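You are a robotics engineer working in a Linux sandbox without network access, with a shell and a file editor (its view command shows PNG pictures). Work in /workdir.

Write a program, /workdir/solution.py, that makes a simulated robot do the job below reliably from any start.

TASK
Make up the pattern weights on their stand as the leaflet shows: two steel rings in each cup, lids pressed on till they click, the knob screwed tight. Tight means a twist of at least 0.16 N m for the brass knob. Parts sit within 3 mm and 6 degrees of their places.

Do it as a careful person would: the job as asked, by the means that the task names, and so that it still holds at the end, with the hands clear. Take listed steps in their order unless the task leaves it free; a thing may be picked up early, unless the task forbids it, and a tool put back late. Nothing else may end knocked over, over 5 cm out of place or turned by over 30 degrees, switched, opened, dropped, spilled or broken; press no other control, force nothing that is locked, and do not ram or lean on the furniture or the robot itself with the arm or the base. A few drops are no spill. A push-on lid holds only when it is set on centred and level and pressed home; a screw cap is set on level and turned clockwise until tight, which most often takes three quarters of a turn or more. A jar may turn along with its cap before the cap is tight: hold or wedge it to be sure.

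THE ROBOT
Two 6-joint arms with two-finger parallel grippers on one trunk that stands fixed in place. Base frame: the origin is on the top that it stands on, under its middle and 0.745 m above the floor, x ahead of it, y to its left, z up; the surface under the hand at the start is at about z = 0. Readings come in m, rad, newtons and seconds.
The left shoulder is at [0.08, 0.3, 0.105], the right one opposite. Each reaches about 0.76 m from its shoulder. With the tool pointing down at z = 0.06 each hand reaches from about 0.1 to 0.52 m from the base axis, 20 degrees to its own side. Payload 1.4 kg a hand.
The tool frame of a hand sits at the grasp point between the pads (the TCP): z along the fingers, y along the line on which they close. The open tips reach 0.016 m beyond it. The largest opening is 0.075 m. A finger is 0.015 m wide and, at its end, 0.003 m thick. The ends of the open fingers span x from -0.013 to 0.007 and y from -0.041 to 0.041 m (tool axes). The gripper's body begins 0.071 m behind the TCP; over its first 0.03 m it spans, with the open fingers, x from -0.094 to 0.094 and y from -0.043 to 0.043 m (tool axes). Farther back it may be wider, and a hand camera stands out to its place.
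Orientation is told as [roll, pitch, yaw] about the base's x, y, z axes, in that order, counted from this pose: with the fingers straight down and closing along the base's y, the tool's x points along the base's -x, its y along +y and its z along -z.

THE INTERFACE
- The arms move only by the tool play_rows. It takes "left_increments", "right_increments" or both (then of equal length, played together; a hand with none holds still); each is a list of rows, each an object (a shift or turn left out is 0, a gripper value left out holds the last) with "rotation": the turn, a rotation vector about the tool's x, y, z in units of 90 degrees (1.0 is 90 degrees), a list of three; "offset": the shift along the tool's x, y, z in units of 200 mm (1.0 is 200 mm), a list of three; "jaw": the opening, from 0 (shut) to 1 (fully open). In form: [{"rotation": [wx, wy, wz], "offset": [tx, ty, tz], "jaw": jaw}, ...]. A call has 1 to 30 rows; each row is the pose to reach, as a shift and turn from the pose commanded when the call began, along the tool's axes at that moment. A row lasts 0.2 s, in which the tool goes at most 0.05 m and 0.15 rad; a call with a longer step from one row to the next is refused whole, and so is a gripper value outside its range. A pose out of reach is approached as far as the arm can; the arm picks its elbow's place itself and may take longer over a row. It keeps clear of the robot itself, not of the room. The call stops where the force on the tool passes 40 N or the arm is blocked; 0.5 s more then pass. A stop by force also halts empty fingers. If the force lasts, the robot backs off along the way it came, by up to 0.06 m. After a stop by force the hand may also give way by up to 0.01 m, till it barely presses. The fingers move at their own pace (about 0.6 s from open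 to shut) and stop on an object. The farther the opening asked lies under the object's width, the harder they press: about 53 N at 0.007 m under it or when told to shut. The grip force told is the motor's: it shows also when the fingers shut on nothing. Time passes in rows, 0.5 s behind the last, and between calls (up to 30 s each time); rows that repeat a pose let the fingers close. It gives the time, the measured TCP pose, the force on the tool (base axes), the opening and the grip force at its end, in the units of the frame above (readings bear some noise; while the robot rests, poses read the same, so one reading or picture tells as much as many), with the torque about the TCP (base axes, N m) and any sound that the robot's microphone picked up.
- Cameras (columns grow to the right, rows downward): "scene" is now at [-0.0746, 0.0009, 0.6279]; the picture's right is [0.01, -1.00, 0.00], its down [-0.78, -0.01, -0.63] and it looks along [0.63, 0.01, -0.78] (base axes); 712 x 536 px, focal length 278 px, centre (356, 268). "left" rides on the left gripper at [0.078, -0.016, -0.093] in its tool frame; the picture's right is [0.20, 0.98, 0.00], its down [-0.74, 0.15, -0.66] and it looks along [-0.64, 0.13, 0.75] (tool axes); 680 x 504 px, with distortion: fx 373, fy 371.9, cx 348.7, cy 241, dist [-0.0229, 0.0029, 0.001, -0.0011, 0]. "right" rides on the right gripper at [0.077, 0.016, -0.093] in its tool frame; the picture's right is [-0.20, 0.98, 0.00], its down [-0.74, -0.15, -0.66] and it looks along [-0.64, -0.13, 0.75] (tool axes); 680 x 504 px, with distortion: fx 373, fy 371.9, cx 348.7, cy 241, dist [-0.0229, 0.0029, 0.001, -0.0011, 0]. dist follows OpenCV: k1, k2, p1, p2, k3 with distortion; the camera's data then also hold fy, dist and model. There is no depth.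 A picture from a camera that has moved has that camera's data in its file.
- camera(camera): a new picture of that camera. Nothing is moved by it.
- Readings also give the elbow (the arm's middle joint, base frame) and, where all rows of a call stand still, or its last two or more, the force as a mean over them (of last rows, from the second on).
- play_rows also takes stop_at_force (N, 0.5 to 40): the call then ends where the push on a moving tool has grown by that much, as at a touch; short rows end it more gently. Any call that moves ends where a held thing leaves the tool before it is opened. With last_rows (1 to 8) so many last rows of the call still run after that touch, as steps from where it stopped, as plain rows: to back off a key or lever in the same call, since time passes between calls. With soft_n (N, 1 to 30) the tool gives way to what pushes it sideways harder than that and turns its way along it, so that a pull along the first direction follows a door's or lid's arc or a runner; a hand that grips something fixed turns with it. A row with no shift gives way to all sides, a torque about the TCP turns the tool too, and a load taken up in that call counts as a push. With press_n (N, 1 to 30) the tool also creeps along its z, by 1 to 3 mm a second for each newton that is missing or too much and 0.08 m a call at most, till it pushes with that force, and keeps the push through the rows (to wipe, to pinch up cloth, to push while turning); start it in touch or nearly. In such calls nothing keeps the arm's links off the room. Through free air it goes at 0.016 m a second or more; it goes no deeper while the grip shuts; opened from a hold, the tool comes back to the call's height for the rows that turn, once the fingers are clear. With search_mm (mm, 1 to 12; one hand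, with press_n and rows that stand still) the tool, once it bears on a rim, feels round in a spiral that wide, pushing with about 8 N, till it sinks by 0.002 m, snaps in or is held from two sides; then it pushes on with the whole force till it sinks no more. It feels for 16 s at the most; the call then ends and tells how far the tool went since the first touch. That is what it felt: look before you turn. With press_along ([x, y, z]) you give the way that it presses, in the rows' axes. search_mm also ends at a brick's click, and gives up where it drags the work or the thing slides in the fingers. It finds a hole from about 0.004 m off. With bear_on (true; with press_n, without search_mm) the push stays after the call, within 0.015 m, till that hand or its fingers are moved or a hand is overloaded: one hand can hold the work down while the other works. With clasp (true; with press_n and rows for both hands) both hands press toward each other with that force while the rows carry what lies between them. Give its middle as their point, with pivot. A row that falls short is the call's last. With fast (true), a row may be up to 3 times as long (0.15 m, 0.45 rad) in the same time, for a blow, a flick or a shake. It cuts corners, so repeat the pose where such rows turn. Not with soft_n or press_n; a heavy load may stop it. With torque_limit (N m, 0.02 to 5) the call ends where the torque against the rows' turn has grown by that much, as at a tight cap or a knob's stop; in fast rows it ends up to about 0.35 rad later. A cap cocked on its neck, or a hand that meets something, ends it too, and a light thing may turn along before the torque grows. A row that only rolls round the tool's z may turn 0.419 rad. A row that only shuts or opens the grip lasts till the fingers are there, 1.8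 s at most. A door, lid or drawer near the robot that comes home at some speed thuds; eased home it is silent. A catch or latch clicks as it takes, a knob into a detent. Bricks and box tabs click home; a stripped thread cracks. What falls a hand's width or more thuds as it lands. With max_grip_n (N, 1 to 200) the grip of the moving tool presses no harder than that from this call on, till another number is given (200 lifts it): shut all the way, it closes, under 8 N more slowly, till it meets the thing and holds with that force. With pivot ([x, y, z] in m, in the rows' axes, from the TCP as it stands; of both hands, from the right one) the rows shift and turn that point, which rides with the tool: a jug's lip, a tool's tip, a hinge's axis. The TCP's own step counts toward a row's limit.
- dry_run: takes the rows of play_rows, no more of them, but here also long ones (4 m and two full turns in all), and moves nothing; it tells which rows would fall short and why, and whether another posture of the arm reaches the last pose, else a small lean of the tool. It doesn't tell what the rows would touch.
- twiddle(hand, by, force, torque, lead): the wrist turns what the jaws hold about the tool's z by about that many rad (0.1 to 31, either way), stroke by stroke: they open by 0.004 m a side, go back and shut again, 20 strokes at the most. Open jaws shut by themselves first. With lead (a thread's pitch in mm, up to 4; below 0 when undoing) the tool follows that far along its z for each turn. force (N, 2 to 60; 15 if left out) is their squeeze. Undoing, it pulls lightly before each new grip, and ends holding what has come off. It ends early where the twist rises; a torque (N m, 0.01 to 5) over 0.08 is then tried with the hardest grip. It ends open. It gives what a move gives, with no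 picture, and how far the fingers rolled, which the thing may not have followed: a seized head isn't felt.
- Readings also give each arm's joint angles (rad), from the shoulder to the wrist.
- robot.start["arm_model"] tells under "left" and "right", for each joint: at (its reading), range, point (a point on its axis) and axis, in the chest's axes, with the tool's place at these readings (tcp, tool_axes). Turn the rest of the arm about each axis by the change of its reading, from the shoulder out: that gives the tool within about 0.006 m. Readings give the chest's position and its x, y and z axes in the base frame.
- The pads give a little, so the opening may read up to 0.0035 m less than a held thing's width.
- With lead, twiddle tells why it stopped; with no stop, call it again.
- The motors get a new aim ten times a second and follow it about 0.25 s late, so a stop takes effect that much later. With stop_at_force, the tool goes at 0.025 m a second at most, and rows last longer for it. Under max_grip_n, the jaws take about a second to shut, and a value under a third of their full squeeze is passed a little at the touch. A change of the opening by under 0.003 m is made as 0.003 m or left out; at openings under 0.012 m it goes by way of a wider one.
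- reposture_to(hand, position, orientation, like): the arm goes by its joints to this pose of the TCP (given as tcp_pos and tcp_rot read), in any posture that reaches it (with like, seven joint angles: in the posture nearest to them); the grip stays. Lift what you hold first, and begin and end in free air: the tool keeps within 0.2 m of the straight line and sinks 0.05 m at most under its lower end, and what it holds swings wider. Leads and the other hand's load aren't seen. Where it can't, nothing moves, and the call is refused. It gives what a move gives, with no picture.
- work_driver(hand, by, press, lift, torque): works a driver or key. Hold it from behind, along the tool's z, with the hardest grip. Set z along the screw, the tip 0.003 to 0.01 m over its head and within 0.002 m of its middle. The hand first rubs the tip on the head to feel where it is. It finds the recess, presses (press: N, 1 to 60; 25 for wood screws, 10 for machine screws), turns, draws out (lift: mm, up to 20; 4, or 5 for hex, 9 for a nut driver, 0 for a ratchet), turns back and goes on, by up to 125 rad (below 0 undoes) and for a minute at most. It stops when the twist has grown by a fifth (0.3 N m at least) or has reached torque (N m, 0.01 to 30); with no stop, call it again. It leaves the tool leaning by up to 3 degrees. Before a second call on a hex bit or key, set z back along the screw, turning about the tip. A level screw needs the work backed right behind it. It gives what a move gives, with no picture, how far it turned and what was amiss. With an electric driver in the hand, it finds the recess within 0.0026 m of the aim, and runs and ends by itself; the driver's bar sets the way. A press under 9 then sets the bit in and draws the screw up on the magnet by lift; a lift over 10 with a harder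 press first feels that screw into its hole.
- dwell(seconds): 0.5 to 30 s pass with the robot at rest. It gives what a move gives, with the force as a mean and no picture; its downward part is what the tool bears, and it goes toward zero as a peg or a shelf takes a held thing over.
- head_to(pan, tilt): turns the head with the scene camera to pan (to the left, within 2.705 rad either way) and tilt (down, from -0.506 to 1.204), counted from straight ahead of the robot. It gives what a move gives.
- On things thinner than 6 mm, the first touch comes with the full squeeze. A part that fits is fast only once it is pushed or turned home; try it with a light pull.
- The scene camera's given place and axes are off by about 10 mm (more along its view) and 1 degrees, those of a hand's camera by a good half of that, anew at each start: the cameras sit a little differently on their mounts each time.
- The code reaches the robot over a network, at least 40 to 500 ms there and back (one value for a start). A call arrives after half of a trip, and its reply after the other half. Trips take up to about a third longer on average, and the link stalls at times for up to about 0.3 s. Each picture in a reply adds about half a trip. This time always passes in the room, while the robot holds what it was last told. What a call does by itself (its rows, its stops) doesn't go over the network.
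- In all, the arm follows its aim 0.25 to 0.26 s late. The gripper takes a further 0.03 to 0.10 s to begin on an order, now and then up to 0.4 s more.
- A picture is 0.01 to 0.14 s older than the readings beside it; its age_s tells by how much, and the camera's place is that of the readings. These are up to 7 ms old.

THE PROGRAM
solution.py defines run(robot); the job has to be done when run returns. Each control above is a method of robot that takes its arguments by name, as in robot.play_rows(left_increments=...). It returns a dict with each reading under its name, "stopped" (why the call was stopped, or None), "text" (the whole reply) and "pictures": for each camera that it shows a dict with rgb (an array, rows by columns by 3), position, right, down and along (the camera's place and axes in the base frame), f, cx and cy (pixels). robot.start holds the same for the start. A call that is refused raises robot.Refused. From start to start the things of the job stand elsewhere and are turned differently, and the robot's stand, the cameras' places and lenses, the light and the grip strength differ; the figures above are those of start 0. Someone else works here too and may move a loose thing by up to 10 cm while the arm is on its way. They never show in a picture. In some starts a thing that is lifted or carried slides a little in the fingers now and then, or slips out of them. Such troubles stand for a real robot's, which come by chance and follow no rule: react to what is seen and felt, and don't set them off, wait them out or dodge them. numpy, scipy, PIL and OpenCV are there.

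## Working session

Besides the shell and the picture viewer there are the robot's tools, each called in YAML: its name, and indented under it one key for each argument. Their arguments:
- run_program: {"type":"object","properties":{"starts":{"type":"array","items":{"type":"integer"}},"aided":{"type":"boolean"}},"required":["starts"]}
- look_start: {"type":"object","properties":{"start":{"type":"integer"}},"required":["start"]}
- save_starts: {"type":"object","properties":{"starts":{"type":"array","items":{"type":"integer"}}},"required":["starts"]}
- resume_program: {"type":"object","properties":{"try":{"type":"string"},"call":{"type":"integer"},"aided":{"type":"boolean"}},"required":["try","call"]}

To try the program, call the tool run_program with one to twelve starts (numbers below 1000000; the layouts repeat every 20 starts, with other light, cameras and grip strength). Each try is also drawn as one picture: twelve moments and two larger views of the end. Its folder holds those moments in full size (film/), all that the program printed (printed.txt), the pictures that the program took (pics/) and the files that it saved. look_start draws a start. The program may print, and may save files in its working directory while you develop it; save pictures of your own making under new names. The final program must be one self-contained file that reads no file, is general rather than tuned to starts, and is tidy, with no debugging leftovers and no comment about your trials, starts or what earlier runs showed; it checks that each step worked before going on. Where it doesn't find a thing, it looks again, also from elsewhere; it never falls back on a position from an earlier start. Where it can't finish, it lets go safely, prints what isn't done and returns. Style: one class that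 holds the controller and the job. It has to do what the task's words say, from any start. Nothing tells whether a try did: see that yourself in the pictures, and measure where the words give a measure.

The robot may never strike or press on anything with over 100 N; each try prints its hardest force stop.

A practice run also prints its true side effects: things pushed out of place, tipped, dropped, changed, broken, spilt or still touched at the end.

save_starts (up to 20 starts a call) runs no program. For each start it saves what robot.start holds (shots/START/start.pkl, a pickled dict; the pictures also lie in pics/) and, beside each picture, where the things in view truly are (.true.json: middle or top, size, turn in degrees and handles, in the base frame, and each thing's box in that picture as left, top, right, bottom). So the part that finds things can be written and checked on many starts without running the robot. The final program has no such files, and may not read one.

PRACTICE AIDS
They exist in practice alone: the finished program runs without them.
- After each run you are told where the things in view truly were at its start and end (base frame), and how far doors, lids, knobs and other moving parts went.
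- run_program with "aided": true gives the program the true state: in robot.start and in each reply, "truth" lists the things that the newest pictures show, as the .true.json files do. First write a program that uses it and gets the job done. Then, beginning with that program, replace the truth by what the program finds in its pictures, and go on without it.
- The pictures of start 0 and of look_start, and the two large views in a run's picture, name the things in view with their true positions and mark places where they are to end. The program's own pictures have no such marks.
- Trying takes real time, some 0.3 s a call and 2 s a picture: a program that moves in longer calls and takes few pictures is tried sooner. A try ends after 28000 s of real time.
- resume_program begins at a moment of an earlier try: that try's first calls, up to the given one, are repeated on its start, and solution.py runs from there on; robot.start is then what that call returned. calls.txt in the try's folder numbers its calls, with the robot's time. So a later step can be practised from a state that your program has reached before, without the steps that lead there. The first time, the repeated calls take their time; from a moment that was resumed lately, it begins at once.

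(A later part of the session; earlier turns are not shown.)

```bash
cd /workdir && sed -n 620,1200p solution.py
```

```text
            mount=axes_pose([0.0773, 0.016 * mirror, -0.0933],
                            [(-0.2027 * mirror, 0.9792, 0), (-0.7385, -0.1529 * mirror, -0.6567),
                             (-0.6431, -0.133 * mirror, 0.7541)]))
        arm.told_mount = np.linalg.inv(self.read_pose(arm)) @ make_view(self.reply['pictures'][side]).camera
        self.rest_aim(arm)
        return arm

    # ------------------------------------------------------------ readings and motion

    def listen(self, reply):
        """Counts the lids that are heard to click home or to spring open."""
        heard = ' '.join(line for line in reply['text'].splitlines() if line.startswith('heard'))
        self.open_lids = max(self.open_lids + heard.count('pop') - heard.count('snap') - heard.count('click'), 0)
        return reply

    def read_pose(self, arm):
        roll, pitch, yaw = self.reply[f'{arm.side}_tcp_rot']
        return hand_pose(self.reply[f'{arm.side}_tcp_pos'], -pitch, yaw, roll)

    def joints(self, arm, read_pose=None):
        """The joint readings, made finer by the tool pose that was read with them."""
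        target = self.read_pose(arm) if read_pose is None else read_pose
        joints = np.array(self.reply[f'{arm.side}_joint angles'])[JOINTS]
        return joints + joint_step(arm, joints, target)[0]

    def tool(self, arm):
        return tool_pose(arm, self.joints(arm) - arm.errors[PLAY] * arm.trailing)

    def other(self, arm):
        return self.arms['left' if arm.side == 'right' else 'right']

    def opening(self, arm):
        return self.reply[f'{arm.side}_opening']

    def rest_aim(self, arm):
        """After a stop the robot counts its next rows from where the arm has got to."""
        arm.aim = self.joints(arm)
        arm.command = chain(arm, arm.aim)[0]
        arm.trailing = np.zeros(6)

    def play(self, arm, path, lead=True, **options):
        """Sends rows that lead through the sets of joint angles; tells whether all of them were played."""
        commands, speed = [arm.command], 3 if options.get('fast') else 1
        for joints in path:
            arm.trailing = np.clip(arm.trailing + (joints - arm.aim) / 0.006, -1, 1) * lead
            arm.aim = joints
            arm.command = chain(arm, joints + (TRAIL + arm.errors[PLAY]) * arm.trailing)[0]
            commands += glide(commands[-1], arm.command, 0.049 * speed, 0.148 * speed)
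        for first in range(0, len(commands) - 1, 30):
            rows = [{'offset': (step[:3, 3] / 0.2).tolist(), 'jaw': arm.jaw / FULL_OPENING,
                     'rotation': (turn_between(np.eye(4), step) / (np.pi / 2)).tolist()}
                    for step in np.linalg.inv(commands[first]) @ commands[first + 1:first + 31]]
            self.reply = self.listen(self.robot.play_rows(**{f'{arm.side}_increments': rows}, **options))
            if self.reply['stopped'] or 'as far as the arm can' in self.reply['text']:
                self.rest_aim(arm)
                return False
        return True

    @staticmethod
    def swing_path(arm, start, end, pace=0.03):
        """Joint angles, one set a row, that ease from start to end."""
        tools = [chain(arm, joints)[0] for joints in np.linspace(start, end, 9)]
        need = max(max(np.linalg.norm(b[:3, 3] - a[:3, 3]), 0.3 * np.linalg.norm(turn_between(a, b)))
                   for a, b in zip(tools, tools[1:]))
        count = int(np.ceil(8 * need / pace)) + 1
        strides = np.r_[0.5, np.ones(count - 1), 0.5]
        return [start + (end - start) * share for share in np.cumsum(strides) / strides.sum()] + [end]

    def line(self, arm, target, pace=0.015, **options):
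        """Moves the tool straight to the target; tells whether it got there unstopped."""
        path = [arm.aim]
        for tool in glide(tool_pose(arm, arm.aim), target, pace, pace / 0.15):
            path.append(solve_joints(arm, tool, path[-1], 0.0))
            if path[-1] is None:
                return False
        return self.play(arm, path[1:] + path[-1:], **options)

    def shift(self, arm, offset, **options):
        return self.line(arm, pose(offset) @ tool_pose(arm, arm.aim), **options)

    def settle(self, arm, target, within=0.0012):
        """Brings the tool to a nearby target, with a dying shake that frees the joints of friction."""
        for _ in range(3):
            goal = solve_joints(arm, target, arm.aim, 0.0)
            if goal is None:
                return False
            sway = tip_slopes(arm, goal) * [[1], [1], [2]]
            stroke = min(TRAIL * list(product((1, -1), repeat=6)), key=lambda way: np.linalg.norm(sway @ way))
            shake = [goal + stroke * size * (-1) ** (row // 2) for row, size in enumerate(np.linspace(2.0, 0.5, 18))]
            if not self.play(arm, self.swing_path(arm, arm.aim, goal)[:-2] + shake + [goal], lead=False):
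                return False
            arm.command = chain(arm, (goal + self.joints(arm)) / 2)[0]
            if np.linalg.norm(self.tool(arm)[:3, 3] - target[:3, 3]) < within:
                break
        return True

    def set_jaw(self, arm, opening, **options):
        arm.jaw = float(np.clip(opening, 0, FULL_OPENING))
        self.play(arm, [arm.aim] * 3, **options)

    def obstacles(self, skip=None):
        """Upright cylinders (x, y, radius, top) around what stands on the table."""
        found = [(0, 0, 9, 0.013)]
        found += [(*thing.place[:2, 3], thing.kind.radius, thing.place[2, 3] + thing.kind.height)
                  for thing in self.things if thing is not skip]
        if self.stand:
            centre = self.stand.place[:2, 3]
            found += [(*centre, 0.008, ROD_TOP), (*centre, 0.033, self.stack_top)]
            found += [(*apply(self.stand.place, [x, y, 0])[:2], 0.047, BASE_TOP)
                      for x in (-0.063, 0, 0.063) for y in (-0.032, 0.032)]
        return np.array(found)

    @staticmethod
    def clearance(tool, balls, obstacles):
        centres = apply(tool, balls[:, :3])[:, None]
        beside = np.maximum(flat_distance(centres[..., :2], obstacles[:, :2]) - obstacles[:, 2], 0)
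        above = np.maximum(centres[..., 2] - obstacles[:, 3], 0)
        return (np.hypot(beside, above) - balls[:, 3:]).min()

    def hand_gap(self, arm, tool):
        """The room between this hand, at a pose, and the other hand with all that is under it."""
        centres = apply(tool_pose(self.other(arm), self.other(arm).aim), HAND_BALLS[:, :3])
        return min(self.clearance(tool, HAND_BALLS, np.array([[x, y, 0, z]])) - radius
                   for (x, y, z), radius in zip(centres, HAND_BALLS[:, 3]))

    @staticmethod
    def camera_room(arm, joints):
        """How far the camera, on its stalk, is from the arm's own base."""
        return flat_distance((chain(arm, joints)[0] @ arm.mount)[:3, 3], arm.points[0])

    @staticmethod
    def mast_room(tool):
        beside = np.cross(apply(tool, WRIST_BALLS[:, :3]) - MAST_FOOT, MAST_LEAN)
        return (np.linalg.norm(beside, axis=1) - WRIST_BALLS[:, 3]).min() - MAST_RADIUS

    def own_room(self, arm, joints):
        """The room that a hand has to spare toward the robot itself."""
        return min(self.camera_room(arm, joints) - 0.13, self.mast_room(chain(arm, joints)[0]))

    def reachable(self, arm, target, bend=0.55):
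        """Joint angles for a pose, with the elbow bent enough for the arm to follow well, or None."""
        joints = solve_joints(arm, target)
        return joints if joints is not None and joints[2] > bend and self.own_room(arm, joints) > 0 else None

    def swing(self, arm, goal):
        """Swings the arm to these joint angles, by way of a raised posture where needed."""
        obstacles = self.obstacles()
        start = arm.aim
        up, down = (np.r_[min(joints[0], SHORT_OF_MAST), RAISED] for joints in (start, goal))
        paths, scores = [], []
        for stops in ([goal], [up, goal], [down, goal], [up, down, goal]):
            path = sum((self.swing_path(arm, a, b) for a, b in zip([start] + stops, stops)), [])
            tools = [tool_pose(arm, joints) for joints in [start] + path]
            gaps = np.array([(self.clearance(tool, HAND_BALLS, obstacles), self.hand_gap(arm, tool),
                              self.own_room(arm, joints)) for tool, joints in zip(tools, [start] + path)])
            wanted = np.minimum([0.025, 0.025, 0], gaps[[0, -1]].min(0) - 0.002)
            paths.append(path)
            scores.append(np.minimum(gaps.min(0) - wanted, 0) @ [1, 1, 0.5])
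            if scores[-1] == 0:
                break
        return self.play(arm, paths[int(np.argmax(scores))]) and self.catch_up(arm)

    def catch_up(self, arm, within=0.003):
        """Where a free hand has come to rest well off its aim, it goes on from there to the aim."""
        here, goal = self.joints(arm), arm.aim
        if np.linalg.norm(tip_slopes(arm, goal) @ (here - goal)) < within:
            return True
        arm.aim, arm.command = here, chain(arm, here + (TRAIL + arm.errors[PLAY]) * arm.trailing)[0]
        return self.play(arm, self.swing_path(arm, here, goal))

    def travel(self, arm, target):
        goal = solve_joints(arm, target, margin=0.02)
        return goal is not None and self.swing(arm, goal)

    def park(self, arm):
        goal = np.r_[-0.9, RAISED]
        if np.abs(goal - arm.aim).max() > 0.05:
            self.swing(arm, goal)

    def vantage(self, arm, point, pitch, swivel=0.0, distance=0.24, lift=0.0, wary=False):
        """Joint angles, as near to the wish as can be, from which the camera sees a point.

        The point shows beyond the fingertips, or with lift so many radians nearer to them;
        where there is no room for that, it shows off to one side or farther up the picture.
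        A wary hand stays above the rod or well away from it, as the stand may have been moved.
        """
        obstacles = self.obstacles()
        changes = sorted(product(np.arange(-0.75, 0.5, 0.15), np.arange(-1.6, 1.7, 0.2), (-0.05, 0, 0.05)),
                         key=lambda change: np.abs(change) @ [2, 1, 6])
        glances = [(lift, 0.0), (lift, 0.5), (lift, -0.5), (-0.12, 0.0), (-0.12, 0.5), (-0.12, -0.5)]
        for (rise, aside), room, (lean, turn, farther) in product(glances, (0.04, 0.026), changes):
            heading, slant = bearing(arm, point) + swivel + turn, pitch + lean + 0.4 + rise
            eye = point + (distance + farther) * (np.cos(slant) * UP - np.sin(slant) * toward(heading))
            target = hand_pose((0, 0, 0), pitch + lean, heading + aside)
            target[:3, 3] = eye - apply(target, arm.mount[:3, 3])
            if wary and target[2, 3] < ROD_TOP + 0.025 and flat_distance(target[:3, 3], point) < 0.155:
                continue
            if (flat_distance(eye, arm.points[0]) > 0.12 and self.hand_gap(arm, target) > room
                    and self.clearance(target, HAND_BALLS, obstacles) > 0.03):
                joints = self.reachable(arm, target)
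                if joints is not None and all(self.hand_gap(arm, tool_pose(arm, between)) > 0.022
                                              for between in np.linspace(arm.aim, joints, 24)):
                    return joints
        return None

    # ------------------------------------------------------------ seeing

    def scene_view(self):
        view = make_view(self.listen(self.robot.camera(camera='scene'))['pictures']['scene'])
        self.greens.setdefault('scene', table_green(view))
        return view

    def scene_views(self):
        """A view as the head stands, then more with it turned to each side and straight ahead."""
        yield self.scene_view()
        for pan in (0.3, -0.3, 0.0):
            self.listen(self.robot.head_to(pan=pan, tilt=0.9))
            yield self.scene_view()

    def hand_view(self, arm):
        view = make_view(self.listen(self.robot.camera(camera=arm.side))['pictures'][arm.side])
        view.joints = self.joints(arm, view.camera @ np.linalg.inv(arm.told_mount))
        view.trailing = arm.trailing
        view.tool = tool_pose(arm, view.joints - arm.errors[PLAY] * arm.trailing)
        if arm.mount_prior is None:
            self.find_mount(arm, view)
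        view.camera = camera_pose(arm, view.joints, view.trailing)[0]
        view = without(view, cover(view, self.finger_solids(arm, view.tool), 4))
        view.hidden[415:] = True
        if arm.side not in self.greens:
            self.greens[arm.side] = table_green(view)
        return view

    def finger_solids(self, arm, tool, sides=(1, -1)):
        half = [0, self.opening(arm) / 2, 0]
        return [apply(tool, (solid + half) * [1, side, 1]) for solid in FINGER_SOLIDS for side in sides]

    def find_mount(self, arm, view):
        """Finds how the camera sits on the hand from where it sees the fingers, if they show clearly."""
        view.camera = arm.mount
        fingers, eye = finger_shape(self.opening(arm), arm.mirror), arm.mount[:3, 3]
        right, down, along = arm.mount[:3, :3].T
        starts = search(view, fingers, [pose(along * depth) for depth in np.linspace(-0.032, 0.032, 17)],
                        shift_grid((right, 0.022, 0.0007), (down, 0.022, 0.0007)))
        fit = best_fit(view, fingers, np.eye(4), starts[:3], ERROR_SPREAD[SEAT], (8, 5, 3, 2, 2), eye)
        if fit.quality > 0.65:
            correction = np.linalg.inv(fit.place)
            arm.errors[SEAT] = np.r_[apply(correction, eye) - eye, turn_between(np.eye(4), correction)]
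            arm.mount_prior = arm.errors[SEAT].copy(), fit.certainty

    @staticmethod
    def fit_part(view, kind, places, doubt=1.0, reach=0.012):
        """Fits a part within reach of one of the places; doubt widens the spread of height and tilt."""
        ray = places[0][:3, 3] - view.camera[:3, 3]
        step = 2.2 * np.linalg.norm(ray) / view.focal[0]
        shifts = shift_grid(((1, 0, 0), reach, step), ((0, 1, 0), reach, step))
        yaws = np.arange(0, kind.period, SIXTH / 8) if kind.period else [0.0]
        starts = search(view, kind.shape, [place @ pose(turn=yaw * UP) for place, yaw in product(places, yaws)], shifts)
        if not starts:
            return NO_FIT
        deeper = [pose(ray / ray[2] * 0.001 * doubt * k) @ starts[0] for k in (-3, -1.5, 0, 1.5, 3)]
        starts = search(view, kind.shape, deeper, shifts[np.abs(shifts).max(1) < 0.004])[:3]
        leeway = 0.008 * doubt + 0.3 * tilt_of(deeper[0])
        return best_fit(view, kind.shape, None, starts, [0.01, 0.01, 0.002 * doubt, leeway, leeway, 0.1])

    @staticmethod
    def fit_near(view, model, places, reach, leeway):
        """Fits a shape that is at one of the places, but for its height, which is known within reach."""
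        starts = search(view, model, places, shift_grid((UP, reach, 0.0005), (view.camera[:3, 0], 0.003, 0.0005)))
        return best_fit(view, model, None, starts[:3], [leeway, leeway, 0.003, 0.02, 0.02, 0.1])

    def on_base(self, point):
        return np.all(np.abs(apply(np.linalg.inv(self.stand.place), point)[:2]) < [0.095, 0.065])
< truncated lines 274-315 >
...))
        self.things.append(thing)
        return thing

    def fit_stand(self, view, reach, doubt=1.0, place=None):
        """Fits the stand within reach of a place, by default where it was last known to be."""
        model, place = stand_shape(self.stack_top), self.stand.place if place is None else place
        if self.stack_top > BASE_TOP:
            stack = apply(place, lathe([(31, BASE_TOP / MM), (31, self.stack_top / MM)]))
            rod = [apply(place, solid) for solid in model.solids[1:]]
            view = without(view, cover(view, [stack]) & ~cover(view, rod, 6))
        step = max(0.001, reach / 24)
        places = [pose(rise * doubt * UP) @ place @ upright((0, 0, 0), yaw)
                  for rise in (-0.002, 0, 0.002) for yaw in np.array([-1, 0, 1]) * reach]
        starts = search(view, model, places, shift_grid(((1, 0, 0), reach, step), ((0, 1, 0), reach, step)))
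        spread = [reach, reach, 0.002 * doubt, 0.006 * doubt, 0.006 * doubt, 2 * reach]
        return best_fit(view, model, place, starts[:3], spread, (6, 4, 3, 2, 2))

    def spot_stand(self):
        """Finds the stand roughly, with the scene camera and the arms out of its way."""
        for arm in self.arms.values():
            self.park(arm)
        for view in self.scene_views():
            score, place = stand_spot(view, self.greens['scene'])
            if score > 0.4:
                self.stand = SimpleNamespace(kind=None, place=place)
                return view
        raise RuntimeError('the stand is not to be seen')

    def view_stand(self, arm, pitch, swivel, doubt):
        """A view of the whole stand and its fit; a stand that was moved is sought anew."""
        for needed in (0.68, 0.62, 0.55):
            goal = self.vantage(arm, self.stand.place[:3, 3] + 0.04 * UP, pitch, swivel, 0.33, 0.2, wary=True)
            if goal is not None and self.swing(arm, goal):
                view = self.hand_view(arm)
                fit = self.fit_stand(view, 0.05, doubt)
                if fit.quality > needed:
                    return view, fit
            self.spot_stand()
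            swivel += 0.15
        raise RuntimeError('the stand could not be measured')

    # ------------------------------------------------------------ calibration

    def sight(self, arm, view, fits):
        """Takes a view, with the things that were fitted in it, into the calibration."""
        self.sightings.append(SimpleNamespace(arm=arm, view=view, pairs=self.paired(fits), jitter=np.zeros(6)))
        view.slopes = None
        self.adjust()

    @staticmethod
    def paired(fits):
        """The matches of the good fits, each turned into the frame that its thing has in the map."""
        pairs = []
        for thing, fit in fits:
            if fit.quality > 0.68 and fit.count > 25:
                turned = yaw_of(fit.place) - yaw_of(thing.place)
                if thing.kind is None or thing.kind.period:
                    turned -= wrap(turned, SIXTH)
                fit.matches[0].points = apply(upright((0, 0, 0), turned), fit.matches[0].points)
                pairs.append((thing, fit.matches[0]))
        return pairs

    def review_sightings(self):
        """Fits everything anew in each view, now that the cameras' places are nearly known."""
        spread = [0.003, 0.003, 0.002, 0.005, 0.005, 0.02]
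        for sighting in self.sightings:
            view = sighting.view
            models = [(thing, stand_shape(BASE_TOP)) for thing, _ in sighting.pairs if thing.kind is None]
            models += [(thing, thing.kind.shape) for thing in self.things]
            sighting.pairs = self.paired([
                (thing, refine([view], model, thing.place, spread, (3, 2, 2))) for thing, model in models
                if seen_share(view, model, thing.place) > 0.5
                and np.linalg.norm(thing.place[:3, 3] - view.camera[:3, 3]) < 0.42])
        self.adjust()
        confirmed = [thing for sighting in self.sightings for thing, _ in sighting.pairs]
        self.things = [thing for thing in self.things if any(thing is other for other in confirmed)]

    def adjust(self):
        """Fits the arms' errors and the things' places to all sightings, and drops false ones."""
        while True:
            for _ in range(4):
                misfits = self.adjust_once()
            worst = max(misfits, key=lambda misfit: misfit[0], default=(0.0,))
            if worst[0] < 2.0:
                return
            worst[1].pairs = [pair for pair in worst[1].pairs if pair is not worst[2]]

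    def adjust_once(self):
        arms = list(self.arms.values())
        things = list({id(thing): thing for s in self.sightings for thing, _ in s.pairs}.values())
        sizes = [len(USUAL_ERRORS)] * len(arms) + [3] * len(things) + [6] * len(self.sightings)
        owners = arms + things + self.sightings
        columns = {id(owner): slice(end - size, end) for owner, size, end in zip(owners, sizes, np.cumsum(sizes))}
        normal, pull, misfits = np.eye(sum(sizes)), np.zeros(sum(sizes)), []
        for arm in arms:
            certainty, expected = np.diag(ERROR_SPREAD ** -2), USUAL_ERRORS.copy()
            at_rest = np.c_[(twist_basis(-arm.tool[:3, 3]) @ chain(arm, arm.zero)[1])[:3], np.eye(3, 15)]
            certainty += at_rest.T @ at_rest / 0.008 ** 2
            if arm.mount_prior:
                expected[SEAT], certainty[SEAT, SEAT] = arm.mount_prior
            normal[columns[id(arm)], columns[id(arm)]] = certainty
            pull[columns[id(arm)]] = certainty @ (expected - arm.errors)
        for sighting in self.sightings:
            own = columns[id(sighting)]
            normal[own, own], pull[own] = np.diag(VIEW_SPREAD ** -2), -sighting.jitter / VIEW_SPREAD ** 2
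            camera, by_errors = camera_pose(sighting.arm, sighting.view.joints, sighting.view.trailing)
            sighting.view.camera = twist(sighting.jitter, camera[:3, 3]) @ camera
            for pair in sighting.pairs:
                thing, match = pair
                errors, slopes = edge_errors(match, thing.place)
                basis = np.zeros((6, len(pull)))
                basis[:, columns[id(sighting.arm)]] = -by_errors
                basis[:, own] = -twist_basis(camera[:3, 3])
                basis[:, columns[id(thing)]] = twist_basis(thing.place[:3, 3])[:, [0, 1, 5]]
                if thing.kind and not thing.kind.period:
                    basis[:, columns[id(thing)].stop - 1] = 0
                weighted = slopes.T * match.weights / 4
                normal += basis.T @ (weighted @ slopes) @ basis
                pull += basis.T @ (weighted @ errors)
                misfits.append((np.sqrt(np.average(errors ** 2, weights=match.weights)), sighting, pair))
        step = np.linalg.solve(normal, pull)
        for arm in arms:
            arm.errors += step[columns[id(arm)]]
        for sighting in self.sightings:
            sighting.jitter += step[columns[id(sighting)]]
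        for thing in things:
            x, y, yaw = step[columns[id(thing)]]
            thing.place = upright(thing.place[:3, 3] + [x, y, 0], yaw_of(thing.place) + yaw)
        return misfits

    def calibrate(self):
        """Learns the errors of each arm from views of its tray and of the stand, and maps the parts."""
        for arm in self.arms.values():
            self.play(arm, self.swing_path(arm, arm.aim, np.r_[arm.aim[0], RAISED]))
        spots = colour_spots(self.spot_stand(), self.greens['scene'])
        spots = np.array([point for _, point, score in spots if score > 0.55])
        for arm in self.arms.values():
            middle = cluster_middle(spots[(self.stand.place[1, 3] - spots[:, 1]) * arm.mirror > 0.08][:8], 0.18)
            self.trays.append(middle)
            for pitch, swivel, distance, doubt in ((0.0, 0.0, 0.26, 5), (0.3, 0.4, 0.24, 5),
                                                   (0.3, -0.4, 0.24, 3), (0.65, 0.0, 0.22, 2)):
                goal = self.vantage(arm, middle + [0, swivel / 8, 0], pitch, swivel, distance, 0.2 - pitch / 6)
                if goal is not None and self.swing(arm, goal):
                    view = self.hand_view(arm)
                    self.sight(arm, view, [(self.note_part(name, fit.place), fit)
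                                           for name, fit in self.parts_in(view, self.greens[arm.side], doubt)])
            for index, (pitch, swivel) in enumerate(((0.35, 0.0), (0.5, 0.6), (0.5, -0.6))):
                view, fit = self.view_stand(arm, pitch, swivel, 2)
                if flat_distance(fit.place[:3, 3], self.stand.place[:3, 3]) > (0.01 if index else 0.025):
                    self.stand = SimpleNamespace(kind=None, place=upright([*fit.place[:2, 3], 0], yaw_of(fit.place)))
                self.sight(arm, view, [(self.stand, fit)])
            self.park(arm)
        self.review_sightings()
        self.sightings.clear()

    # ------------------------------------------------------------ finding things again

    def look_around(self, arm, point, lost):
        """Maps the parts near a point from two sides, which also tells how high they lie."""
        seen = []
        for swivel in (0.5, -0.5):
            goal = self.vantage(arm, point, 0.3, swivel, 0.23, 0.08)
            if goal is not None and self.swing(arm, goal):
                view = self.hand_view(arm)
                seen += [(name, sighted(view, fit.place[:3, 3]), fit)
                         for name, fit in self.parts_in(view, self.greens[arm.side], 3, lost)]
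        for name, (centre, _), fit in sorted(seen, key=lambda entry: entry[2].quality):
            if flat_distance(centre, self.on_rod(0)) > 0.03:
                rays = [ray for other, ray, _ in seen if other == name and flat_distance(ray[0], centre) < 0.02]
                floor = BASE_TOP if self.on_base(centre) else TRAY_FLOOR / 2
                place = resting(fit.place, blend(*rays, (floor * UP, np.outer(UP, UP) / 0.004 ** 2)))
                self.things = [thing for thing in self.things if flat_distance(thing.place[:3, 3], centre) > 0.03]
                self.note_part(name, place).place = place
        self.park(arm)

    def mapped(self, name):
        """The parts of this name in the map, also toppled ones."""
        return [thing for thing in self.things if thing.name.endswith(name)]

    def needed(self, name):
        return STEPS[len(self.done):].count(name)

    def seek(self, name, last_seen):
        """Looks for a part that the map lacks: where its colour shows, and where it was last."""
        enough = min(len(self.mapped(name)) + 1, self.needed(name))
        for arm in self.arms.values():
            self.park(arm)
        taken = np.array([thing.place[:3, 3] for thing in self.things] + [self.on_rod(0)])
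        spots = [point for hue, point, _ in colour_spots(self.scene_view(), self.greens['scene'])
                 if hue == KINDS[name].hue and flat_distance(taken, point).min() > 0.035]
        spots = sorted(spots, key=lambda point: flat_distance(point, last_seen))
        around = [last_seen + 0.09 * toward(angle) for angle in np.arange(4) * np.pi / 2]
        around += list(apply(self.stand.place, [(0.06, 0, 0), (-0.06, 0, 0)]))
        for point in spots[:1] + [last_seen] + spots[1:5] + around + self.trays:
            self.look_around(self.arms['left' if point[1] > self.on_rod(0)[1] else 'right'], point * [1, 1, 0], name)
            if len(self.mapped(name)) >= enough:
                return

    def complete_map(self):
        """Seeks the parts that the first views missed, so that no hand runs into them."""
        for name, kind in KINDS.items():
            if len(self.mapped(name)) < self.needed(name):
                self.seek(name, self.trays[kind.side == 'right'])

    def seek_stand(self, arm):
        """Finds the stand anew, with the camera of an empty hand."""
        self.spot_stand()
        for swivel in (0.4, -0.4):
            fit = self.view_stand(arm, 0.45, swivel, 1)[1]
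            self.stand.place = upright([*fit.place[:2, 3], 0], yaw_of(fit.place))

    # ------------------------------------------------------------ taking a part

    @staticmethod
    def tip_pose(point, pitch, heading):
        """The tool pose that has the tips of the pads at the point."""
        tool = hand_pose((0, 0, 0), pitch, heading)
        tool[:3, 3] = point - apply(tool, FINGERTIP)
        return tool

    def grip_pose(self, kind, place, pitch, heading):
        return self.tip_pose(place[:3, 3] + kind.pinch * UP, pitch, heading)

    @staticmethod
    def lowest_tip(pitch):
        """How low the fingertips get on the rod before its top meets the gripper."""
        return ROD_TOP + 0.003 - (FINGERTIP[2] + ROOT_PLATE) / np.cos(pitch)

    def on_rod(self, height):
        return self.stand.place[:3, 3] + height * UP

    def rod_headings(self, arm, turn=None):
        """Headings of the hand at the rod, the best first; a hexagon's turn on the stand narrows them."""
        straight = bearing(arm, self.on_rod(0))
        if turn is None:
            return straight + np.array([0, 0.25, -0.25, 0.5, -0.5])
        nearest = wrap(yaw_of(self.stand.place) + turn + np.pi / 2 - straight, SIXTH)
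        return straight + np.array([nearest, nearest - np.sign(nearest) * SIXTH])

    def rod_heading(self, arm, kind, pitch, bend=0.55):
        """The best heading with which a part, held at this pitch, goes over the rod and down it."""
        for heading in self.rod_headings(arm, self.cup_turn if kind.period else None):
            tips = [self.on_rod(height + kind.pinch) for height in (ROD_TOP + 2 * HOVER, self.stack_top)]
            if all(self.reachable(arm, self.tip_pose(tip, pitch, heading), bend) is not None for tip in tips):
                return heading
        return None

    def rod_pitches(self, arm, kind):
        """Pitches that suit the rod, first those that spare some reach and bring the part nearest to its place."""
        def drawbacks(pitch):
            return (self.rod_heading(arm, kind, pitch, 0.8) is None,
                    max(self.lowest_tip(pitch) - kind.pinch - self.stack_top, 0), abs(pitch - 0.69))
        return [pitch for pitch in sorted((0.62, 0.7, 0.76, 0.85), key=drawbacks)
                if self.rod_heading(arm, kind, pitch) is not None]

    def failed_headings(self, thing):
        return [heading for point, heading in self.failed_grips if flat_distance(point, thing.place[:3, 3]) < 0.03]

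    def plan_grip(self, arm, thing, pitches):
        """The best grip that keeps fingers and camera off the other things, or None."""
        kind, straight = thing.kind, bearing(arm, thing.place[:3, 3])
        if kind.period:
            turns = wrap(yaw_of(thing.place) + np.pi / 2 - straight, kind.period) + kind.period * np.arange(-2, 3)
        else:
            turns = np.arange(-1.6, 1.7, 0.16)
        obstacles, plans = self.obstacles(skip=thing), []
```

```bash
cd /workdir && sed -n 1200,1782p solution.py
```

```text
        obstacles, plans = self.obstacles(skip=thing), []
        higher = obstacles[1:][obstacles[1:, 3] > thing.place[2, 3] + 0.004]
        half = [0, kind.width / 2 + GAP, 0, 0]
        fingers = np.vstack([(FINGER_BALLS + half) * [1, side, 1, 1] for side in (1, -1)])
        for (rank, pitch), heading in product(enumerate(pitches), straight + turns):
            tool = self.grip_pose(kind, thing.place, pitch, heading)
            gap = min(self.clearance(tool, fingers, higher), self.clearance(tool, BODY_BALLS, obstacles))
            failures = sum(abs(wrap(heading - tried)) < 0.4 for tried in self.failed_headings(thing))
            if gap > 0.002:
                askew = abs(tool[:3, 1] @ thing.place[:3, 2])
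                cost = 0.3 * rank + abs(heading - straight) + 150 * max(0.007 - gap, 0) + 10 * askew + 2 * failures
                plans.append(SimpleNamespace(cost=cost, arm=arm, thing=thing, pitch=pitch, heading=heading, tool=tool))
        for plan in sorted(plans, key=lambda plan: plan.cost):
            if all(self.reachable(arm, pose(rise * UP) @ plan.tool) is not None for rise in (0, 0.06)):
                return plan
        return None

    def plan_fetch(self, things, pitches=None):
        """The best grip on one of the things at one of the pitches, by default those that suit the rod."""
        kind = things[0].kind
        for arm in (self.arms[kind.side], self.other(self.arms[kind.side])):
            plans = [self.plan_grip(arm, thing, pitches or self.rod_pitches(arm, kind)) for thing in things]
            plans = [plan for plan in plans if plan]
            if plans:
                return min(plans, key=lambda plan: plan.cost + 5 * plan.thing.place[0, 3])
        return None

    def look_down_on(self, arm, thing, pitch, heading):
        """Brings the hand just over a part, as upright as can be; tells whether it got there."""
        top, obstacles = thing.place[:3, 3] + (thing.kind.height + 0.03) * UP, self.obstacles()
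        for lean in (0.3, 0.45, 0.6, pitch):
            above = self.tip_pose(top, min(lean, pitch), heading)
            if (self.clearance(above, BODY_BALLS, obstacles) > 0.01
                    and all(self.reachable(arm, pose(rise * UP) @ above) is not None for rise in (0, 0.02))):
                break
        return self.travel(arm, pose(0.02 * UP) @ above) and self.line(arm, above)

    def take(self, arm, thing, pitch, heading):
        """Measures a part from two slants, grips it and lifts it; tells whether it is held."""
        kind = thing.kind
        arm.jaw = min(kind.width + 2 * GAP, FULL_OPENING)
        if not self.look_down_on(arm, thing, pitch, heading):
            return False
        view = self.hand_view(arm)
        fit = self.fit_part(view, kind, [thing.place])
        if fit.quality < (0.45 if self.failed_headings(thing) else 0.58):
            return False
        estimates = [(thing.place[:3, 3], MAP_CERTAINTY / 4), sighted(view, fit.place[:3, 3])]
        thing.place = resting(fit.place, blend(*estimates))
        if kind.period:
            heading += wrap(yaw_of(thing.place) + np.pi / 2 - heading, kind.period)
        rise = (kind.height - kind.pinch + 0.008) * UP
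        clear = pose(rise) @ self.grip_pose(kind, thing.place, pitch, heading)
        if not self.line(arm, clear) or not self.settle(arm, clear):
            return False
        view = self.hand_view(arm)
        fit = self.fit_near(view, kind.shape, [thing.place], 0.005, 0.002)
        if fit.quality > 0.55:
            thing.place = resting(thing.place, blend(*estimates, sighted(view, fit.place[:3, 3])))
        if not self.straddle(arm, self.grip_pose(kind, thing.place, pitch, heading), rise, heading):
            return False
        self.set_jaw(arm, 0.0, max_grip_n=FIRM_GRIP)
        origin = upright(thing.place[:3, 3], heading + np.pi / 2)
        arm.held = SimpleNamespace(name=thing.name, kind=kind, origin=origin, pitch=pitch, bias=np.zeros(3),
                                   in_hand=np.linalg.inv(self.tool(arm)) @ origin)
        arm.held.in_hand[1, 3] = 0.0
        return self.holds(arm) and self.shift(arm, 0.06 * UP) and self.holds(arm)

    def straddle(self, arm, grip, rise, heading):
        """Lowers the open fingers each side of a part, anew where they come to rest off the grip."""
        allowance = -0.0007 * (UP + toward(heading))
        for attempt in range(3):
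            target = pose(allowance) @ grip
            if attempt or flat_distance(self.tool(arm)[:3, 3], target[:3, 3]) > 0.002:
                self.settle(arm, pose(rise) @ target)
            self.line(arm, target, stop_at_force=10)
            ahead, _, above = (apply(self.tool(arm), FINGERTIP) - apply(grip, FINGERTIP)) @ upright(UP, heading)[:3, :3]
            if abs(ahead + 0.0007) < 0.0025 and above < 0.002 + 0.001 * attempt:
                return True
            allowance = allowance - 0.5 * ahead * toward(heading)
            self.line(arm, pose(rise) @ target)
        return False

    def holds(self, arm):
        return abs(self.opening(arm) - arm.held.kind.width) < 0.005

    def release(self, arm):
        self.set_jaw(arm, arm.held.kind.width + 2 * GAP)
        arm.held = None

    def free_spots(self, arm):
        """Free places for the held part, where it can be gripped for the rod, each with its tool pose.

        For a toppled part the hand leans back, which tips it onto its next side.
        """
        held, obstacles = arm.held, self.obstacles()[1:]
        grid, hues, seen = table_map(self.scene_view(), 0.0)
        green, seen = hue_names(hues, self.greens['scene']) == 'green', seen & (grid[..., 0] > 0.15)
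        spots = sorted(grid[::8, ::8][share_under(disc(0.06, 61), green, seen)[::8, ::8] > 0.97],
                       key=lambda spot: abs(flat_distance(spot, arm.points[0]) - 0.33)
                       + 0.3 * flat_distance(spot, self.on_rod(0)))
        choices = [(upright(spot, bearing(arm, spot) + np.pi / 2), 0.02) for spot in spots]
        if held.name in STEPS and green[flat_distance(grid, held.origin[:3, 3]) < 0.03].mean() > 0.9:
            choices.insert(0, (held.origin, -1.0))
        for place, room in choices:
            tool = self.grip_pose(held.kind, place, held.pitch - 0.03, yaw_of(place) - np.pi / 2)
            if held.name not in STEPS:
                tool = self.tip_pose(place[:3, 3] + 0.017 * UP, -0.5, bearing(arm, place[:3, 3]) - 1.25 * arm.mirror)
            if (self.clearance(tool, HAND_BALLS, obstacles) > room
                    and all(self.reachable(arm, pose(rise * UP) @ tool) is not None for rise in (0, 0.06))
                    and self.plan_fetch([SimpleNamespace(kind=held.kind, place=place)])):
                yield place, tool

    def put_down(self, arm):
        """Sets the held part down, where it came from or on another free spot, and lets go of it."""
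        self.park(self.other(arm))
        self.park(arm)
        for place, tool in islice(self.free_spots(arm), 4):
            if self.travel(arm, pose(0.06 * UP) @ tool):
                self.line(arm, pose(-0.002 * UP) @ tool, stop_at_force=8)
            miss = (self.tool(arm) - tool)[:3, 3]
            arrived = flat_distance(miss, 0) < 0.02 and miss[2] < 0.012
            if arrived and arm.held.name in STEPS:
                self.note_part(arm.held.name, place).place = pose(miss) @ place
            if arrived or not self.holds(arm):
                self.release(arm)
            self.shift(arm, 0.06 * UP)
            if arm.held is None:
                return
        raise RuntimeError(f'there is no free spot for the {arm.held.name}')

    def fetch(self, name):
        """Gets a part into a hand so that it can go onto the rod, and gives that hand."""
        for _ in range(9):
            if not self.mapped(name):
                self.seek(name, self.trays[KINDS[name].side == 'right'])
            things = self.mapped(name)
            if not things:
                continue
            toppled = things[0].name != name
            direct = None if toppled else self.plan_fetch(things)
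            plan = direct or self.plan_fetch(things, (0.76, 0.62) if toppled else (0.45, 0.25, 0.0))
            if plan is None:
                break
            arm, thing = plan.arm, plan.thing
            self.park(self.other(arm))
            taken = self.take(arm, thing, plan.pitch, plan.heading)
            self.things = [other for other in self.things if other is not thing]
            if taken and direct and tilt_of(thing.place) < LEANING:
                return arm
            if taken:
                self.put_down(arm)
                continue
            self.failed_grips.append((thing.place[:3, 3], plan.heading))
            if arm.held:
                self.release(arm)
            self.shift(arm, 0.05 * UP)
            self.seek(name, thing.place[:3, 3])
        raise RuntimeError(f'the {name} could not be found or gripped')

    # ------------------------------------------------------------ threading

    def see_held(self, arm):
        """A view by the hand's own camera, which tells how the part sits in the fingers now."""
        view, held = self.hand_view(arm), arm.held
        guess, tip = view.tool @ held.in_hand, apply(view.tool, FINGERTIP)
        across, forward, up = guess[:3, :3].T
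        model = HELD_LID if held.kind.shape is LID else held.kind.shape
        shifts, fits = shift_grid((up, 0.007, 0.0005), (across, 0.001, 0.0005)), []
        for angle in np.arange(-5, 6) * 0.08:
            tipped = twist(np.r_[0, 0, 0, across * angle], tip) @ guess
            starts = search(view, model, [pose(depth * MM * forward) @ tipped for depth in range(-6, 7, 3)], shifts)
            fits.append(best_fit(view, model, guess, starts[:1 if angle else 5],
                                 [0.001, 0.003, 0.005, 0.2, 0.01, 0.01], (3, 2, 2)))
        fit = max(fits, key=lambda fit: support(fit) - 0.3 * fit.count * np.linalg.norm(turn_between(guess, fit.place)))
        if fit.quality > 0.6:
            place = fit.place.copy()
            place[:3, 3] = blend((guess[:3, 3], MAP_CERTAINTY / 2), sighted(view, place[:3, 3]))
            held.in_hand = np.linalg.inv(view.tool) @ place
        return view, fit

    def see_held_from_side(self, arm):
        """A view of the held part by the other hand's camera."""
        view, tool, model = self.hand_view(self.other(arm)), self.tool(arm), arm.held.kind.shape
        near_side = np.sign(apply(np.linalg.inv(tool), view.camera[:3, 3])[1])
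        view = without(view, cover(view, self.finger_solids(arm, tool, [near_side]), 3))
        guess = tool @ arm.held.in_hand
        shifts = shift_grid(*((axis, 0.006, 0.0005) for axis in view.camera[:3, :2].T))
        return view, best_fit(view, model, guess, search(view, model, [guess], shifts),
                              [0.003] * 3 + [0.01] * 3, (3, 2, 2))

    def watch(self, arm):
        """Puts the idle hand's camera where it sees the rod from the side."""
        goal = self.vantage(arm, self.on_rod(0.155), 0.6, 0.0, 0.28, 0.15, wary=True)
        arm.jaw = FULL_OPENING
        if goal is not None:
            self.swing(arm, goal)

    def measure_miss(self, arm):
        """How far the held part is from the rod's top, by two cameras that look across each other.

        It is None where neither of them sees both the part and the stand.
        """
        misses = []
        for view, part in (self.see_held(arm), self.see_held_from_side(arm)):
            place = part.place if part.quality > 0.6 else self.tool(arm) @ arm.held.in_hand
            stand = self.fit_stand(without(view, cover(view, [apply(place, arm.held.kind.shape.solids[0])])), 0.006)
            if part.quality > 0.6 and stand.quality > 0.6:
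                point, certainty = sighted(view, part.place[:3, 3])
                misses.append((point - apply(stand.place, ROD_TOP * UP), certainty))
        expected = apply(self.tool(arm), arm.held.in_hand[:3, 3]) - self.on_rod(ROD_TOP) - arm.held.bias
        return blend((expected, MAP_CERTAINTY / 4), *misses) if misses else None

    def over_rod(self, arm, heading, height):
        """The tool pose that has the held part level on the rod's axis, so high over its top."""
        part = upright(self.on_rod(ROD_TOP + height) + arm.held.bias, heading + np.pi / 2)
        return part @ np.linalg.inv(arm.held.in_hand)

    def aim(self, arm):
        """Brings the held part just over the rod and centres it; gives the hand's heading, or None."""
        heading = self.rod_heading(arm, arm.held.kind, arm.held.pitch)
        self.park(self.other(arm))
        if heading is None or not self.travel(arm, self.over_rod(arm, heading, 2 * HOVER)):
            return None
        self.watch(self.other(arm))
        self.settle(arm, self.over_rod(arm, heading, HOVER), 0.003)
        for _ in range(4):
            miss = self.measure_miss(arm) if self.holds(arm) else None
            if miss is None:
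                return None
            part = self.tool(arm) @ arm.held.in_hand
            arm.held.bias = part[:3, 3] - miss - self.on_rod(ROD_TOP)
            if flat_distance(miss, 0) > 0.001 or tilt_of(part) > 0.04:
                if not self.settle(arm, self.over_rod(arm, heading, HOVER), 0.001):
                    return None
            if flat_distance(miss, 0) < 0.0035 and tilt_of(part) < 0.12:
                return heading
        return None

    def held_height(self, arm):
        """How high the held part's underside is over the rod's top."""
        return apply(self.tool(arm), arm.held.in_hand[:3, 3])[2] - arm.held.bias[2] - ROD_TOP

    def lower(self, arm, heading, height):
        """Lowers the held part along the rod; tells whether it got there freely."""
        unstopped = self.line(arm, self.over_rod(arm, heading, height), 0.008, stop_at_force=10)
        return unstopped and self.held_height(arm) - height < 0.005

    def wiggle(self, arm, heading):
        """Stirs a part that has caught on the shoulder under the stud; tells whether it sinks."""
        height = self.held_height(arm)
        if not -0.018 < height < -0.007 or not self.holds(arm):
            return False
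        target, path = self.over_rod(arm, heading, height - 0.008), [arm.aim]
        for angle, radius in zip(np.arange(24) * np.pi / 4, np.r_[np.linspace(0.001, 0.003, 22), 0, 0]):
            path.append(solve_joints(arm, pose(radius * toward(angle)) @ target, path[-1], 0.0))
            if path[-1] is None:
                return False
        return self.play(arm, path[1:]) and self.held_height(arm) < height - 0.004

    def slide_on(self, arm, heading):
        """Lowers the held part over the rod, until the fingertips are just over the stack, and lets go."""
        in_hand, kind = arm.held.in_hand, arm.held.kind
        lowest = max((in_hand[2, 3] + ROOT_PLATE) / in_hand[2, 2] + 0.004,
                     self.stack_top + max(0.002 - kind.sinks, 0.007 - kind.pinch) - ROD_TOP)
< truncated lines 266-296 >
...elf.on_rod(0)) < 0.01 and name != 'knob' and self.inspect(arm, name):
                    return arm
                self.seek(name, where)
                arm = self.fetch(name)
            elif attempt % 3 == 2:
                self.put_down(arm)
                arm = self.fetch(name)
            elif heading is None:
                self.seek_stand(self.other(arm))
            else:
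                arm.held.bias += (-0.003, 0.006)[attempt % 3] * toward(heading)
        raise RuntimeError(f'the {name} would not go onto the rod')

    # ------------------------------------------------------------ checking the stack

    def seat_height(self, name):
        """Where the underside of the next part belongs."""
        if name == 'ring':
            return self.stack_top - CUP_DEPTH + self.done[-1:].count('ring') * KINDS['ring'].height
        return self.stack_top - KINDS[name].sinks

    def fit_on_rod(self, view, model, height, period):
        yaws = yaw_of(self.stand.place) + (np.arange(8) * period / 8 if period else np.zeros(1))
        fit = self.fit_near(view, model, [upright(self.on_rod(height), yaw) for yaw in yaws], 0.008, 0.0007)
        return fit

    def inspect(self, first, name):
        """How far the topmost part lies above its place, and the top hexagon's turn; None if it is not seen."""
        kind, height = KINDS[name], self.seat_height(name)
        for arm, swivel in ((first, 0.0), (first, 0.5), (first, -0.5), (self.other(first), 0.0)):
            arm.jaw = FULL_OPENING
            self.park(self.other(arm))
            goal = self.vantage(arm, self.on_rod(height + 0.015), 0.4, swivel, 0.22, -0.08)
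            if goal is None or not self.swing(arm, goal):
                continue
            view, model, level = self.hand_view(arm), kind.shape, height
            view = without(view, cover(view, [apply(self.stand.place, rod)
                                              for rod in stand_shape(height + kind.height).solids[1:]], 3))
            if name == 'ring':
                cup = self.fit_on_rod(view, CUP, self.stack_top - CUP_HEIGHT, SIXTH)
                if cup.quality < 0.6:
                    continue
                level += cup.place[2, 3] + CUP_HEIGHT - self.stack_top
                model = shape(rims=RING.creases + RING.rims)
                view = without(view, ~cover(view, [apply(cup.place, loop(23.5, CUP_HEIGHT / MM, 6))], 0))
            fit = self.fit_on_rod(view, model, level, kind.period)
            if fit.quality > (0.7 if kind.period else 0.5) and (name != 'ring' or fit.place[2, 3] > level - 0.0045):
                turn = yaw_of((cup if name == 'ring' else fit).place) - yaw_of(self.stand.place)
                return SimpleNamespace(rise=fit.place[2, 3] - level, turn=wrap(turn, SIXTH))
        return None

    def square(self, rim, turn=0.0):
        """Turns a cup, and the lid that lies on it, into line by gripping their flats from the side."""
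        obstacles, height = self.obstacles(), rim - 0.006
        for arm in self.arms.values():
            self.park(arm)
        for pitch, arm in product((0.7, 0.85, 1.0, 1.1), self.arms.values()):
            for heading in self.rod_headings(arm, turn):
                grip = self.tip_pose(self.on_rod(height) + 0.003 * toward(heading), pitch, heading)
                entry = pose(0.02 * UP - 0.07 * toward(heading)) @ grip
                if (self.lowest_tip(pitch) > height - 0.005 or self.clearance(grip, CAMERA_BALLS, obstacles) < 0.001
                        or self.reachable(arm, grip) is None or self.reachable(arm, entry) is None):
                    continue
                arm.jaw = FULL_OPENING
                if self.travel(arm, entry) and self.line(arm, grip, stop_at_force=10) and self.settle(arm, grip, 0.002):
                    self.set_jaw(arm, 0.0, max_grip_n=30)
                    self.set_jaw(arm, FULL_OPENING)
                self.line(arm, entry)
                self.park(arm)
                return

    # ------------------------------------------------------------ pressing a lid on

    @staticmethod
    def pushing(arm, joints, force):
        """The joints' aims that make the fingertips, where they rest, push straight down with this force."""
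        return joints - force * tip_slopes(arm, joints)[2] / STIFFNESS

    def plan_press(self, height):
        """The arm, pitch and heading that have room to push on the stack at this height, untried ones first."""
        plans = []
        for arm, pitch, turn in product(self.arms.values(), (0.6, 0.75, 0.92), np.linspace(-1, 1, 9)):
            heading = bearing(arm, self.on_rod(0)) + turn
            joints = self.reachable(arm, self.tip_pose(self.on_rod(height), pitch, heading))
            entry = self.tip_pose(self.on_rod(height + 0.03) - 0.07 * toward(heading), pitch, heading)
            if joints is None or self.lowest_tip(pitch) > height - 0.004 or self.reachable(arm, entry) is None:
                continue
            aim = self.pushing(arm, joints, PUSH)
            cramped = max(0.17 - self.camera_room(arm, aim), 0.1 * (aim[3] + 0.1 - arm.limits[3, 1]), 0)
            stretched = max(1.2 - joints[2], 0)
            failures = sum(abs(heading - tried) < 0.3 for tried in self.failed_presses)
            plans.append((50 * cramped + 1.5 * stretched + pitch + 0.3 * abs(turn) + failures, arm, pitch, heading))
        if not plans:
            raise RuntimeError('no hand reaches the lid to press it')
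        return min(plans, key=lambda plan: plan[0])[1:]

    def press(self, height, opening):
        """Pushes on the stack with a fingertip each side of the rod; tells whether the lids have clicked.

        A lid stays as deep as it is at its click, so the push comes at once and in full.
        """
        arm, pitch, heading = self.plan_press(height)
        self.park(self.other(arm))
        above = self.tip_pose(self.on_rod(height + 0.019), pitch, heading)
        arm.jaw = opening
        if self.travel(arm, pose(0.011 * UP - 0.07 * toward(heading)) @ above):
            if self.line(arm, above):
                self.settle(arm, above, 0.002)
                near, touch = (solve_joints(arm, pose(-drop * UP) @ above, arm.aim, 0.0) for drop in (0.007, 0.016))
                self.play(arm, [near] + [self.pushing(arm, touch, PUSH * share) for share in PULSE], fast=True)
            self.leave_rod(arm, heading)
        self.failed_presses = self.failed_presses + [heading] if self.open_lids else []
        return self.open_lids == 0

    # ------------------------------------------------------------ screwing the knob on

    def heading_now(self, arm):
        return wrap(yaw_of(self.tool(arm)) + np.pi)

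    def circle(self, arm, grip_at, heading, pace, rest=1, **options):
        """Sets the jaws and turns the hand about the rod to this heading; tells whether it got there."""
        start, path = wrap(yaw_of(tool_pose(arm, arm.aim)) + np.pi), [arm.aim]
        for between in np.linspace(start, heading, int(abs(heading - start) / pace) + 2)[1:]:
            path.append(solve_joints(arm, grip_at(between), path[-1], 0.0))
            if path[-1] is None:
                return False
        return self.play(arm, path + path[-1:] * rest, **options)

    def stroke_range(self, arm, grip_at, bend=0.85):
        """The lowest and highest heading of a stroke, or None where there is no room for one."""
        headings = [heading for heading in bearing(arm, self.on_rod(0)) + np.arange(-0.9, 1.0, 0.05)
                    if abs(heading) < 1.9 and self.reachable(arm, grip_at(heading), bend) is not None]
        return (headings[0], headings[-1]) if len(headings) > 4 else None

    def start_knob(self, arm, heading):
        """Sets the knob onto the stud, turns it until its thread takes, and tries it with a light pull."""
        pressed = partial(self.over_rod, arm, height=-0.010)
        low, high = self.stroke_range(arm, pressed, 0.55) or (heading, heading)
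        self.lower(arm, heading, -0.008)
        self.park(self.other(arm))
        if self.held_height(arm) > -0.002:
            self.circle(arm, pressed, min(heading + 0.4, high), 0.04)
        self.circle(arm, pressed, max(heading - 0.7, low), 0.04)
        self.knob_turned, before = heading - self.heading_now(arm), self.held_height(arm)
        self.stud = apply(self.tool(arm), arm.held.in_hand[:3, 3]) * [1, 1, 0] + (KNOB_PINCH + arm.held.bias[2]) * UP
        self.rest_aim(arm)
        self.shift(arm, 0.008 * UP)
        if not self.holds(arm) or before > -0.001 or self.held_height(arm) > before + 0.003:
            return False
        self.shift(arm, -0.008 * UP)
        self.release(arm)
        return True

    def wind_back(self, arm, grip_at, heading):
        """Opens the fingers, takes the hand round to the start of a stroke, and tells them to shut."""
        arm.jaw = KINDS['knob'].width + 0.012
        if self.circle(arm, grip_at, heading, 0.125):
            self.catch_up(arm, 0.002)
        else:
            self.settle(arm, grip_at(self.heading_now(arm) - 0.05), 0.002)
        arm.jaw = 0.0
        return self.heading_now(arm)

    def run_knob_down(self, arm, grip_at):
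        """Spins the knob down its thread with a grip so light that it slips where the knob seats."""
        low, high = self.stroke_range(arm, grip_at)
        for _ in range(60):
            start = self.wind_back(arm, grip_at, high)
            whole = self.circle(arm, grip_at, max(low, start - (FREE_RUN - self.knob_turned)), 0.11, max_grip_n=14)
            self.knob_turned += start - self.heading_now(arm)
            if self.reply['stopped'] or self.knob_turned > FREE_RUN - 0.2:
                return
            if not whole:
                low = self.heading_now(arm) + 0.1

    def twist_on(self, arm):
        return self.reply[f'{arm.side}_torque'][2]

    def tighten_knob(self, arm, grip_at):
        """Turns the knob on until the twist, less the arm's own friction, is ample.

        It is tight, too, where it strains or twists out of the firm grip again and again.
        The steps are brisk, as the weights creep round for as long as the knob rubs on them.
        """
        low, high = self.stroke_range(arm, grip_at)
        high = self.wind_back(arm, grip_at, high)
        arm.jaw, idle = KINDS['knob'].width + 0.012, []
        for heading in np.linspace(high, low, 5)[1:]:
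            if not self.circle(arm, grip_at, heading, 0.1, 4):
                low = self.heading_now(arm) + 0.1
                break
            idle.append(self.twist_on(arm))
        friction, stride, strains = max(np.median(idle or [0]), 0.03), 0.8, 0
        for _ in range(int((FREE_RUN + 5 * np.pi - self.knob_turned) / max(high - low, 0.3)) + 4):
            heading = self.wind_back(arm, grip_at, high)
            self.set_jaw(arm, 0.0, max_grip_n=KNOB_GRIP)
            while heading > low + 0.15 and abs(self.opening(arm) - KINDS['knob'].width) < 0.005:
                heading = max(heading - stride, low)
                whole = self.circle(arm, grip_at, heading, 0.23, 4, fast=True)
                twist_felt = self.twist_on(arm) - friction if whole else 0.0
                strained = twist_felt > 0.6 * TIGHT or 'left the tool' in str(self.reply['stopped'])
                strains += strained
                if twist_felt > TIGHT or strains > 3:
                    return True
                if strained or twist_felt > TIGHT / 3:
                    stride = 0.45
                if strained or not whole:
                    break
        return False

    def screw_knob(self):
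        arm = self.mount('knob', self.start_knob)
        grip_at = max((partial(self.tip_pose, self.stud, pitch) for pitch in (0.7, 0.85, 1.0)),
                      key=lambda grip: min(np.ptp(self.stroke_range(arm, grip) or 0), 1.6))
        if not self.stroke_range(arm, grip_at):
            raise RuntimeError('the hand has no room to turn the knob')
        self.run_knob_down(arm, grip_at)
        tight = self.tighten_knob(arm, grip_at)
        self.set_jaw(arm, KINDS['knob'].width + 2 * GAP)
        self.leave_rod(arm, self.heading_now(arm))
        self.park(arm)
        if not tight:
            raise RuntimeError('the knob did not come tight')
        if self.open_lids and not self.press(self.stack_top, 0.036):
            raise RuntimeError('a lid sprang open under the knob')

    # ------------------------------------------------------------ the job

    def add_part(self, name):
        """Puts the next part in its place on the stack, and presses it home if it is a lid."""
        kind, is_lid = KINDS[name], name.endswith('lid')
        top = max(self.stack_top, self.seat_height(name) + kind.height)
        rim, overturn = self.stack_top if is_lid else top, 0.0
        self.open_lids += is_lid
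        arm = self.mount(name, self.slide_on)
        for attempt in range(4):
            error = self.inspect(arm, name)
            if error is None:
                self.seek_stand(arm)
                error = self.inspect(arm, name)
            if error is None:
                raise RuntimeError(f'the {name} is not to be seen in its place')
            askew = abs(error.turn) > 0.05 + 0.01 * attempt or kind.period and error.rise > 0.004 + 0.002 * attempt
            if askew and attempt < 3 and name != 'pincushion':
                overturn -= np.clip(error.turn, -0.05, 0.05) * (attempt > 0)
                self.square(rim, overturn)
            elif not is_lid or self.press(top, 0.03):
                break
            else:
                self.square(rim)
        else:
            raise RuntimeError(f'the {name} did not click home')
        self.cup_turn, self.stack_top = 0.0 if is_lid else error.turn, top

    def clear_away(self):
        """Lets go of whatever a hand still has, on the table, and raises both hands."""
        for arm in self.arms.values():
            self.rest_aim(arm)
            tip = apply(self.tool(arm), FINGERTIP)
            if self.stand and flat_distance(tip, self.on_rod(0)) < 0.02 and tip[2] < ROD_TOP + HOVER:
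                if arm.held:
                    self.release(arm)
                self.set_jaw(arm, FULL_OPENING)
                self.leave_rod(arm, self.heading_now(arm))
            if arm.held and self.holds(arm):
                self.put_down(arm)
            self.park(arm)

    def do_job(self):
        try:
            self.calibrate()
            self.complete_map()
            for name in STEPS:
                if name == 'knob':
                    self.screw_knob()
                else:
                    self.add_part(name)
                self.done.append(name)
        except Exception as trouble:
            print(f'Not done: {", ".join(STEPS[len(self.done):])} ({trouble}).')
        try:
            self.clear_away()
        except Exception as trouble:
            print(f'The hands could not be cleared ({trouble}).')


def run(robot):
    PatternWeights(robot).do_job()
```

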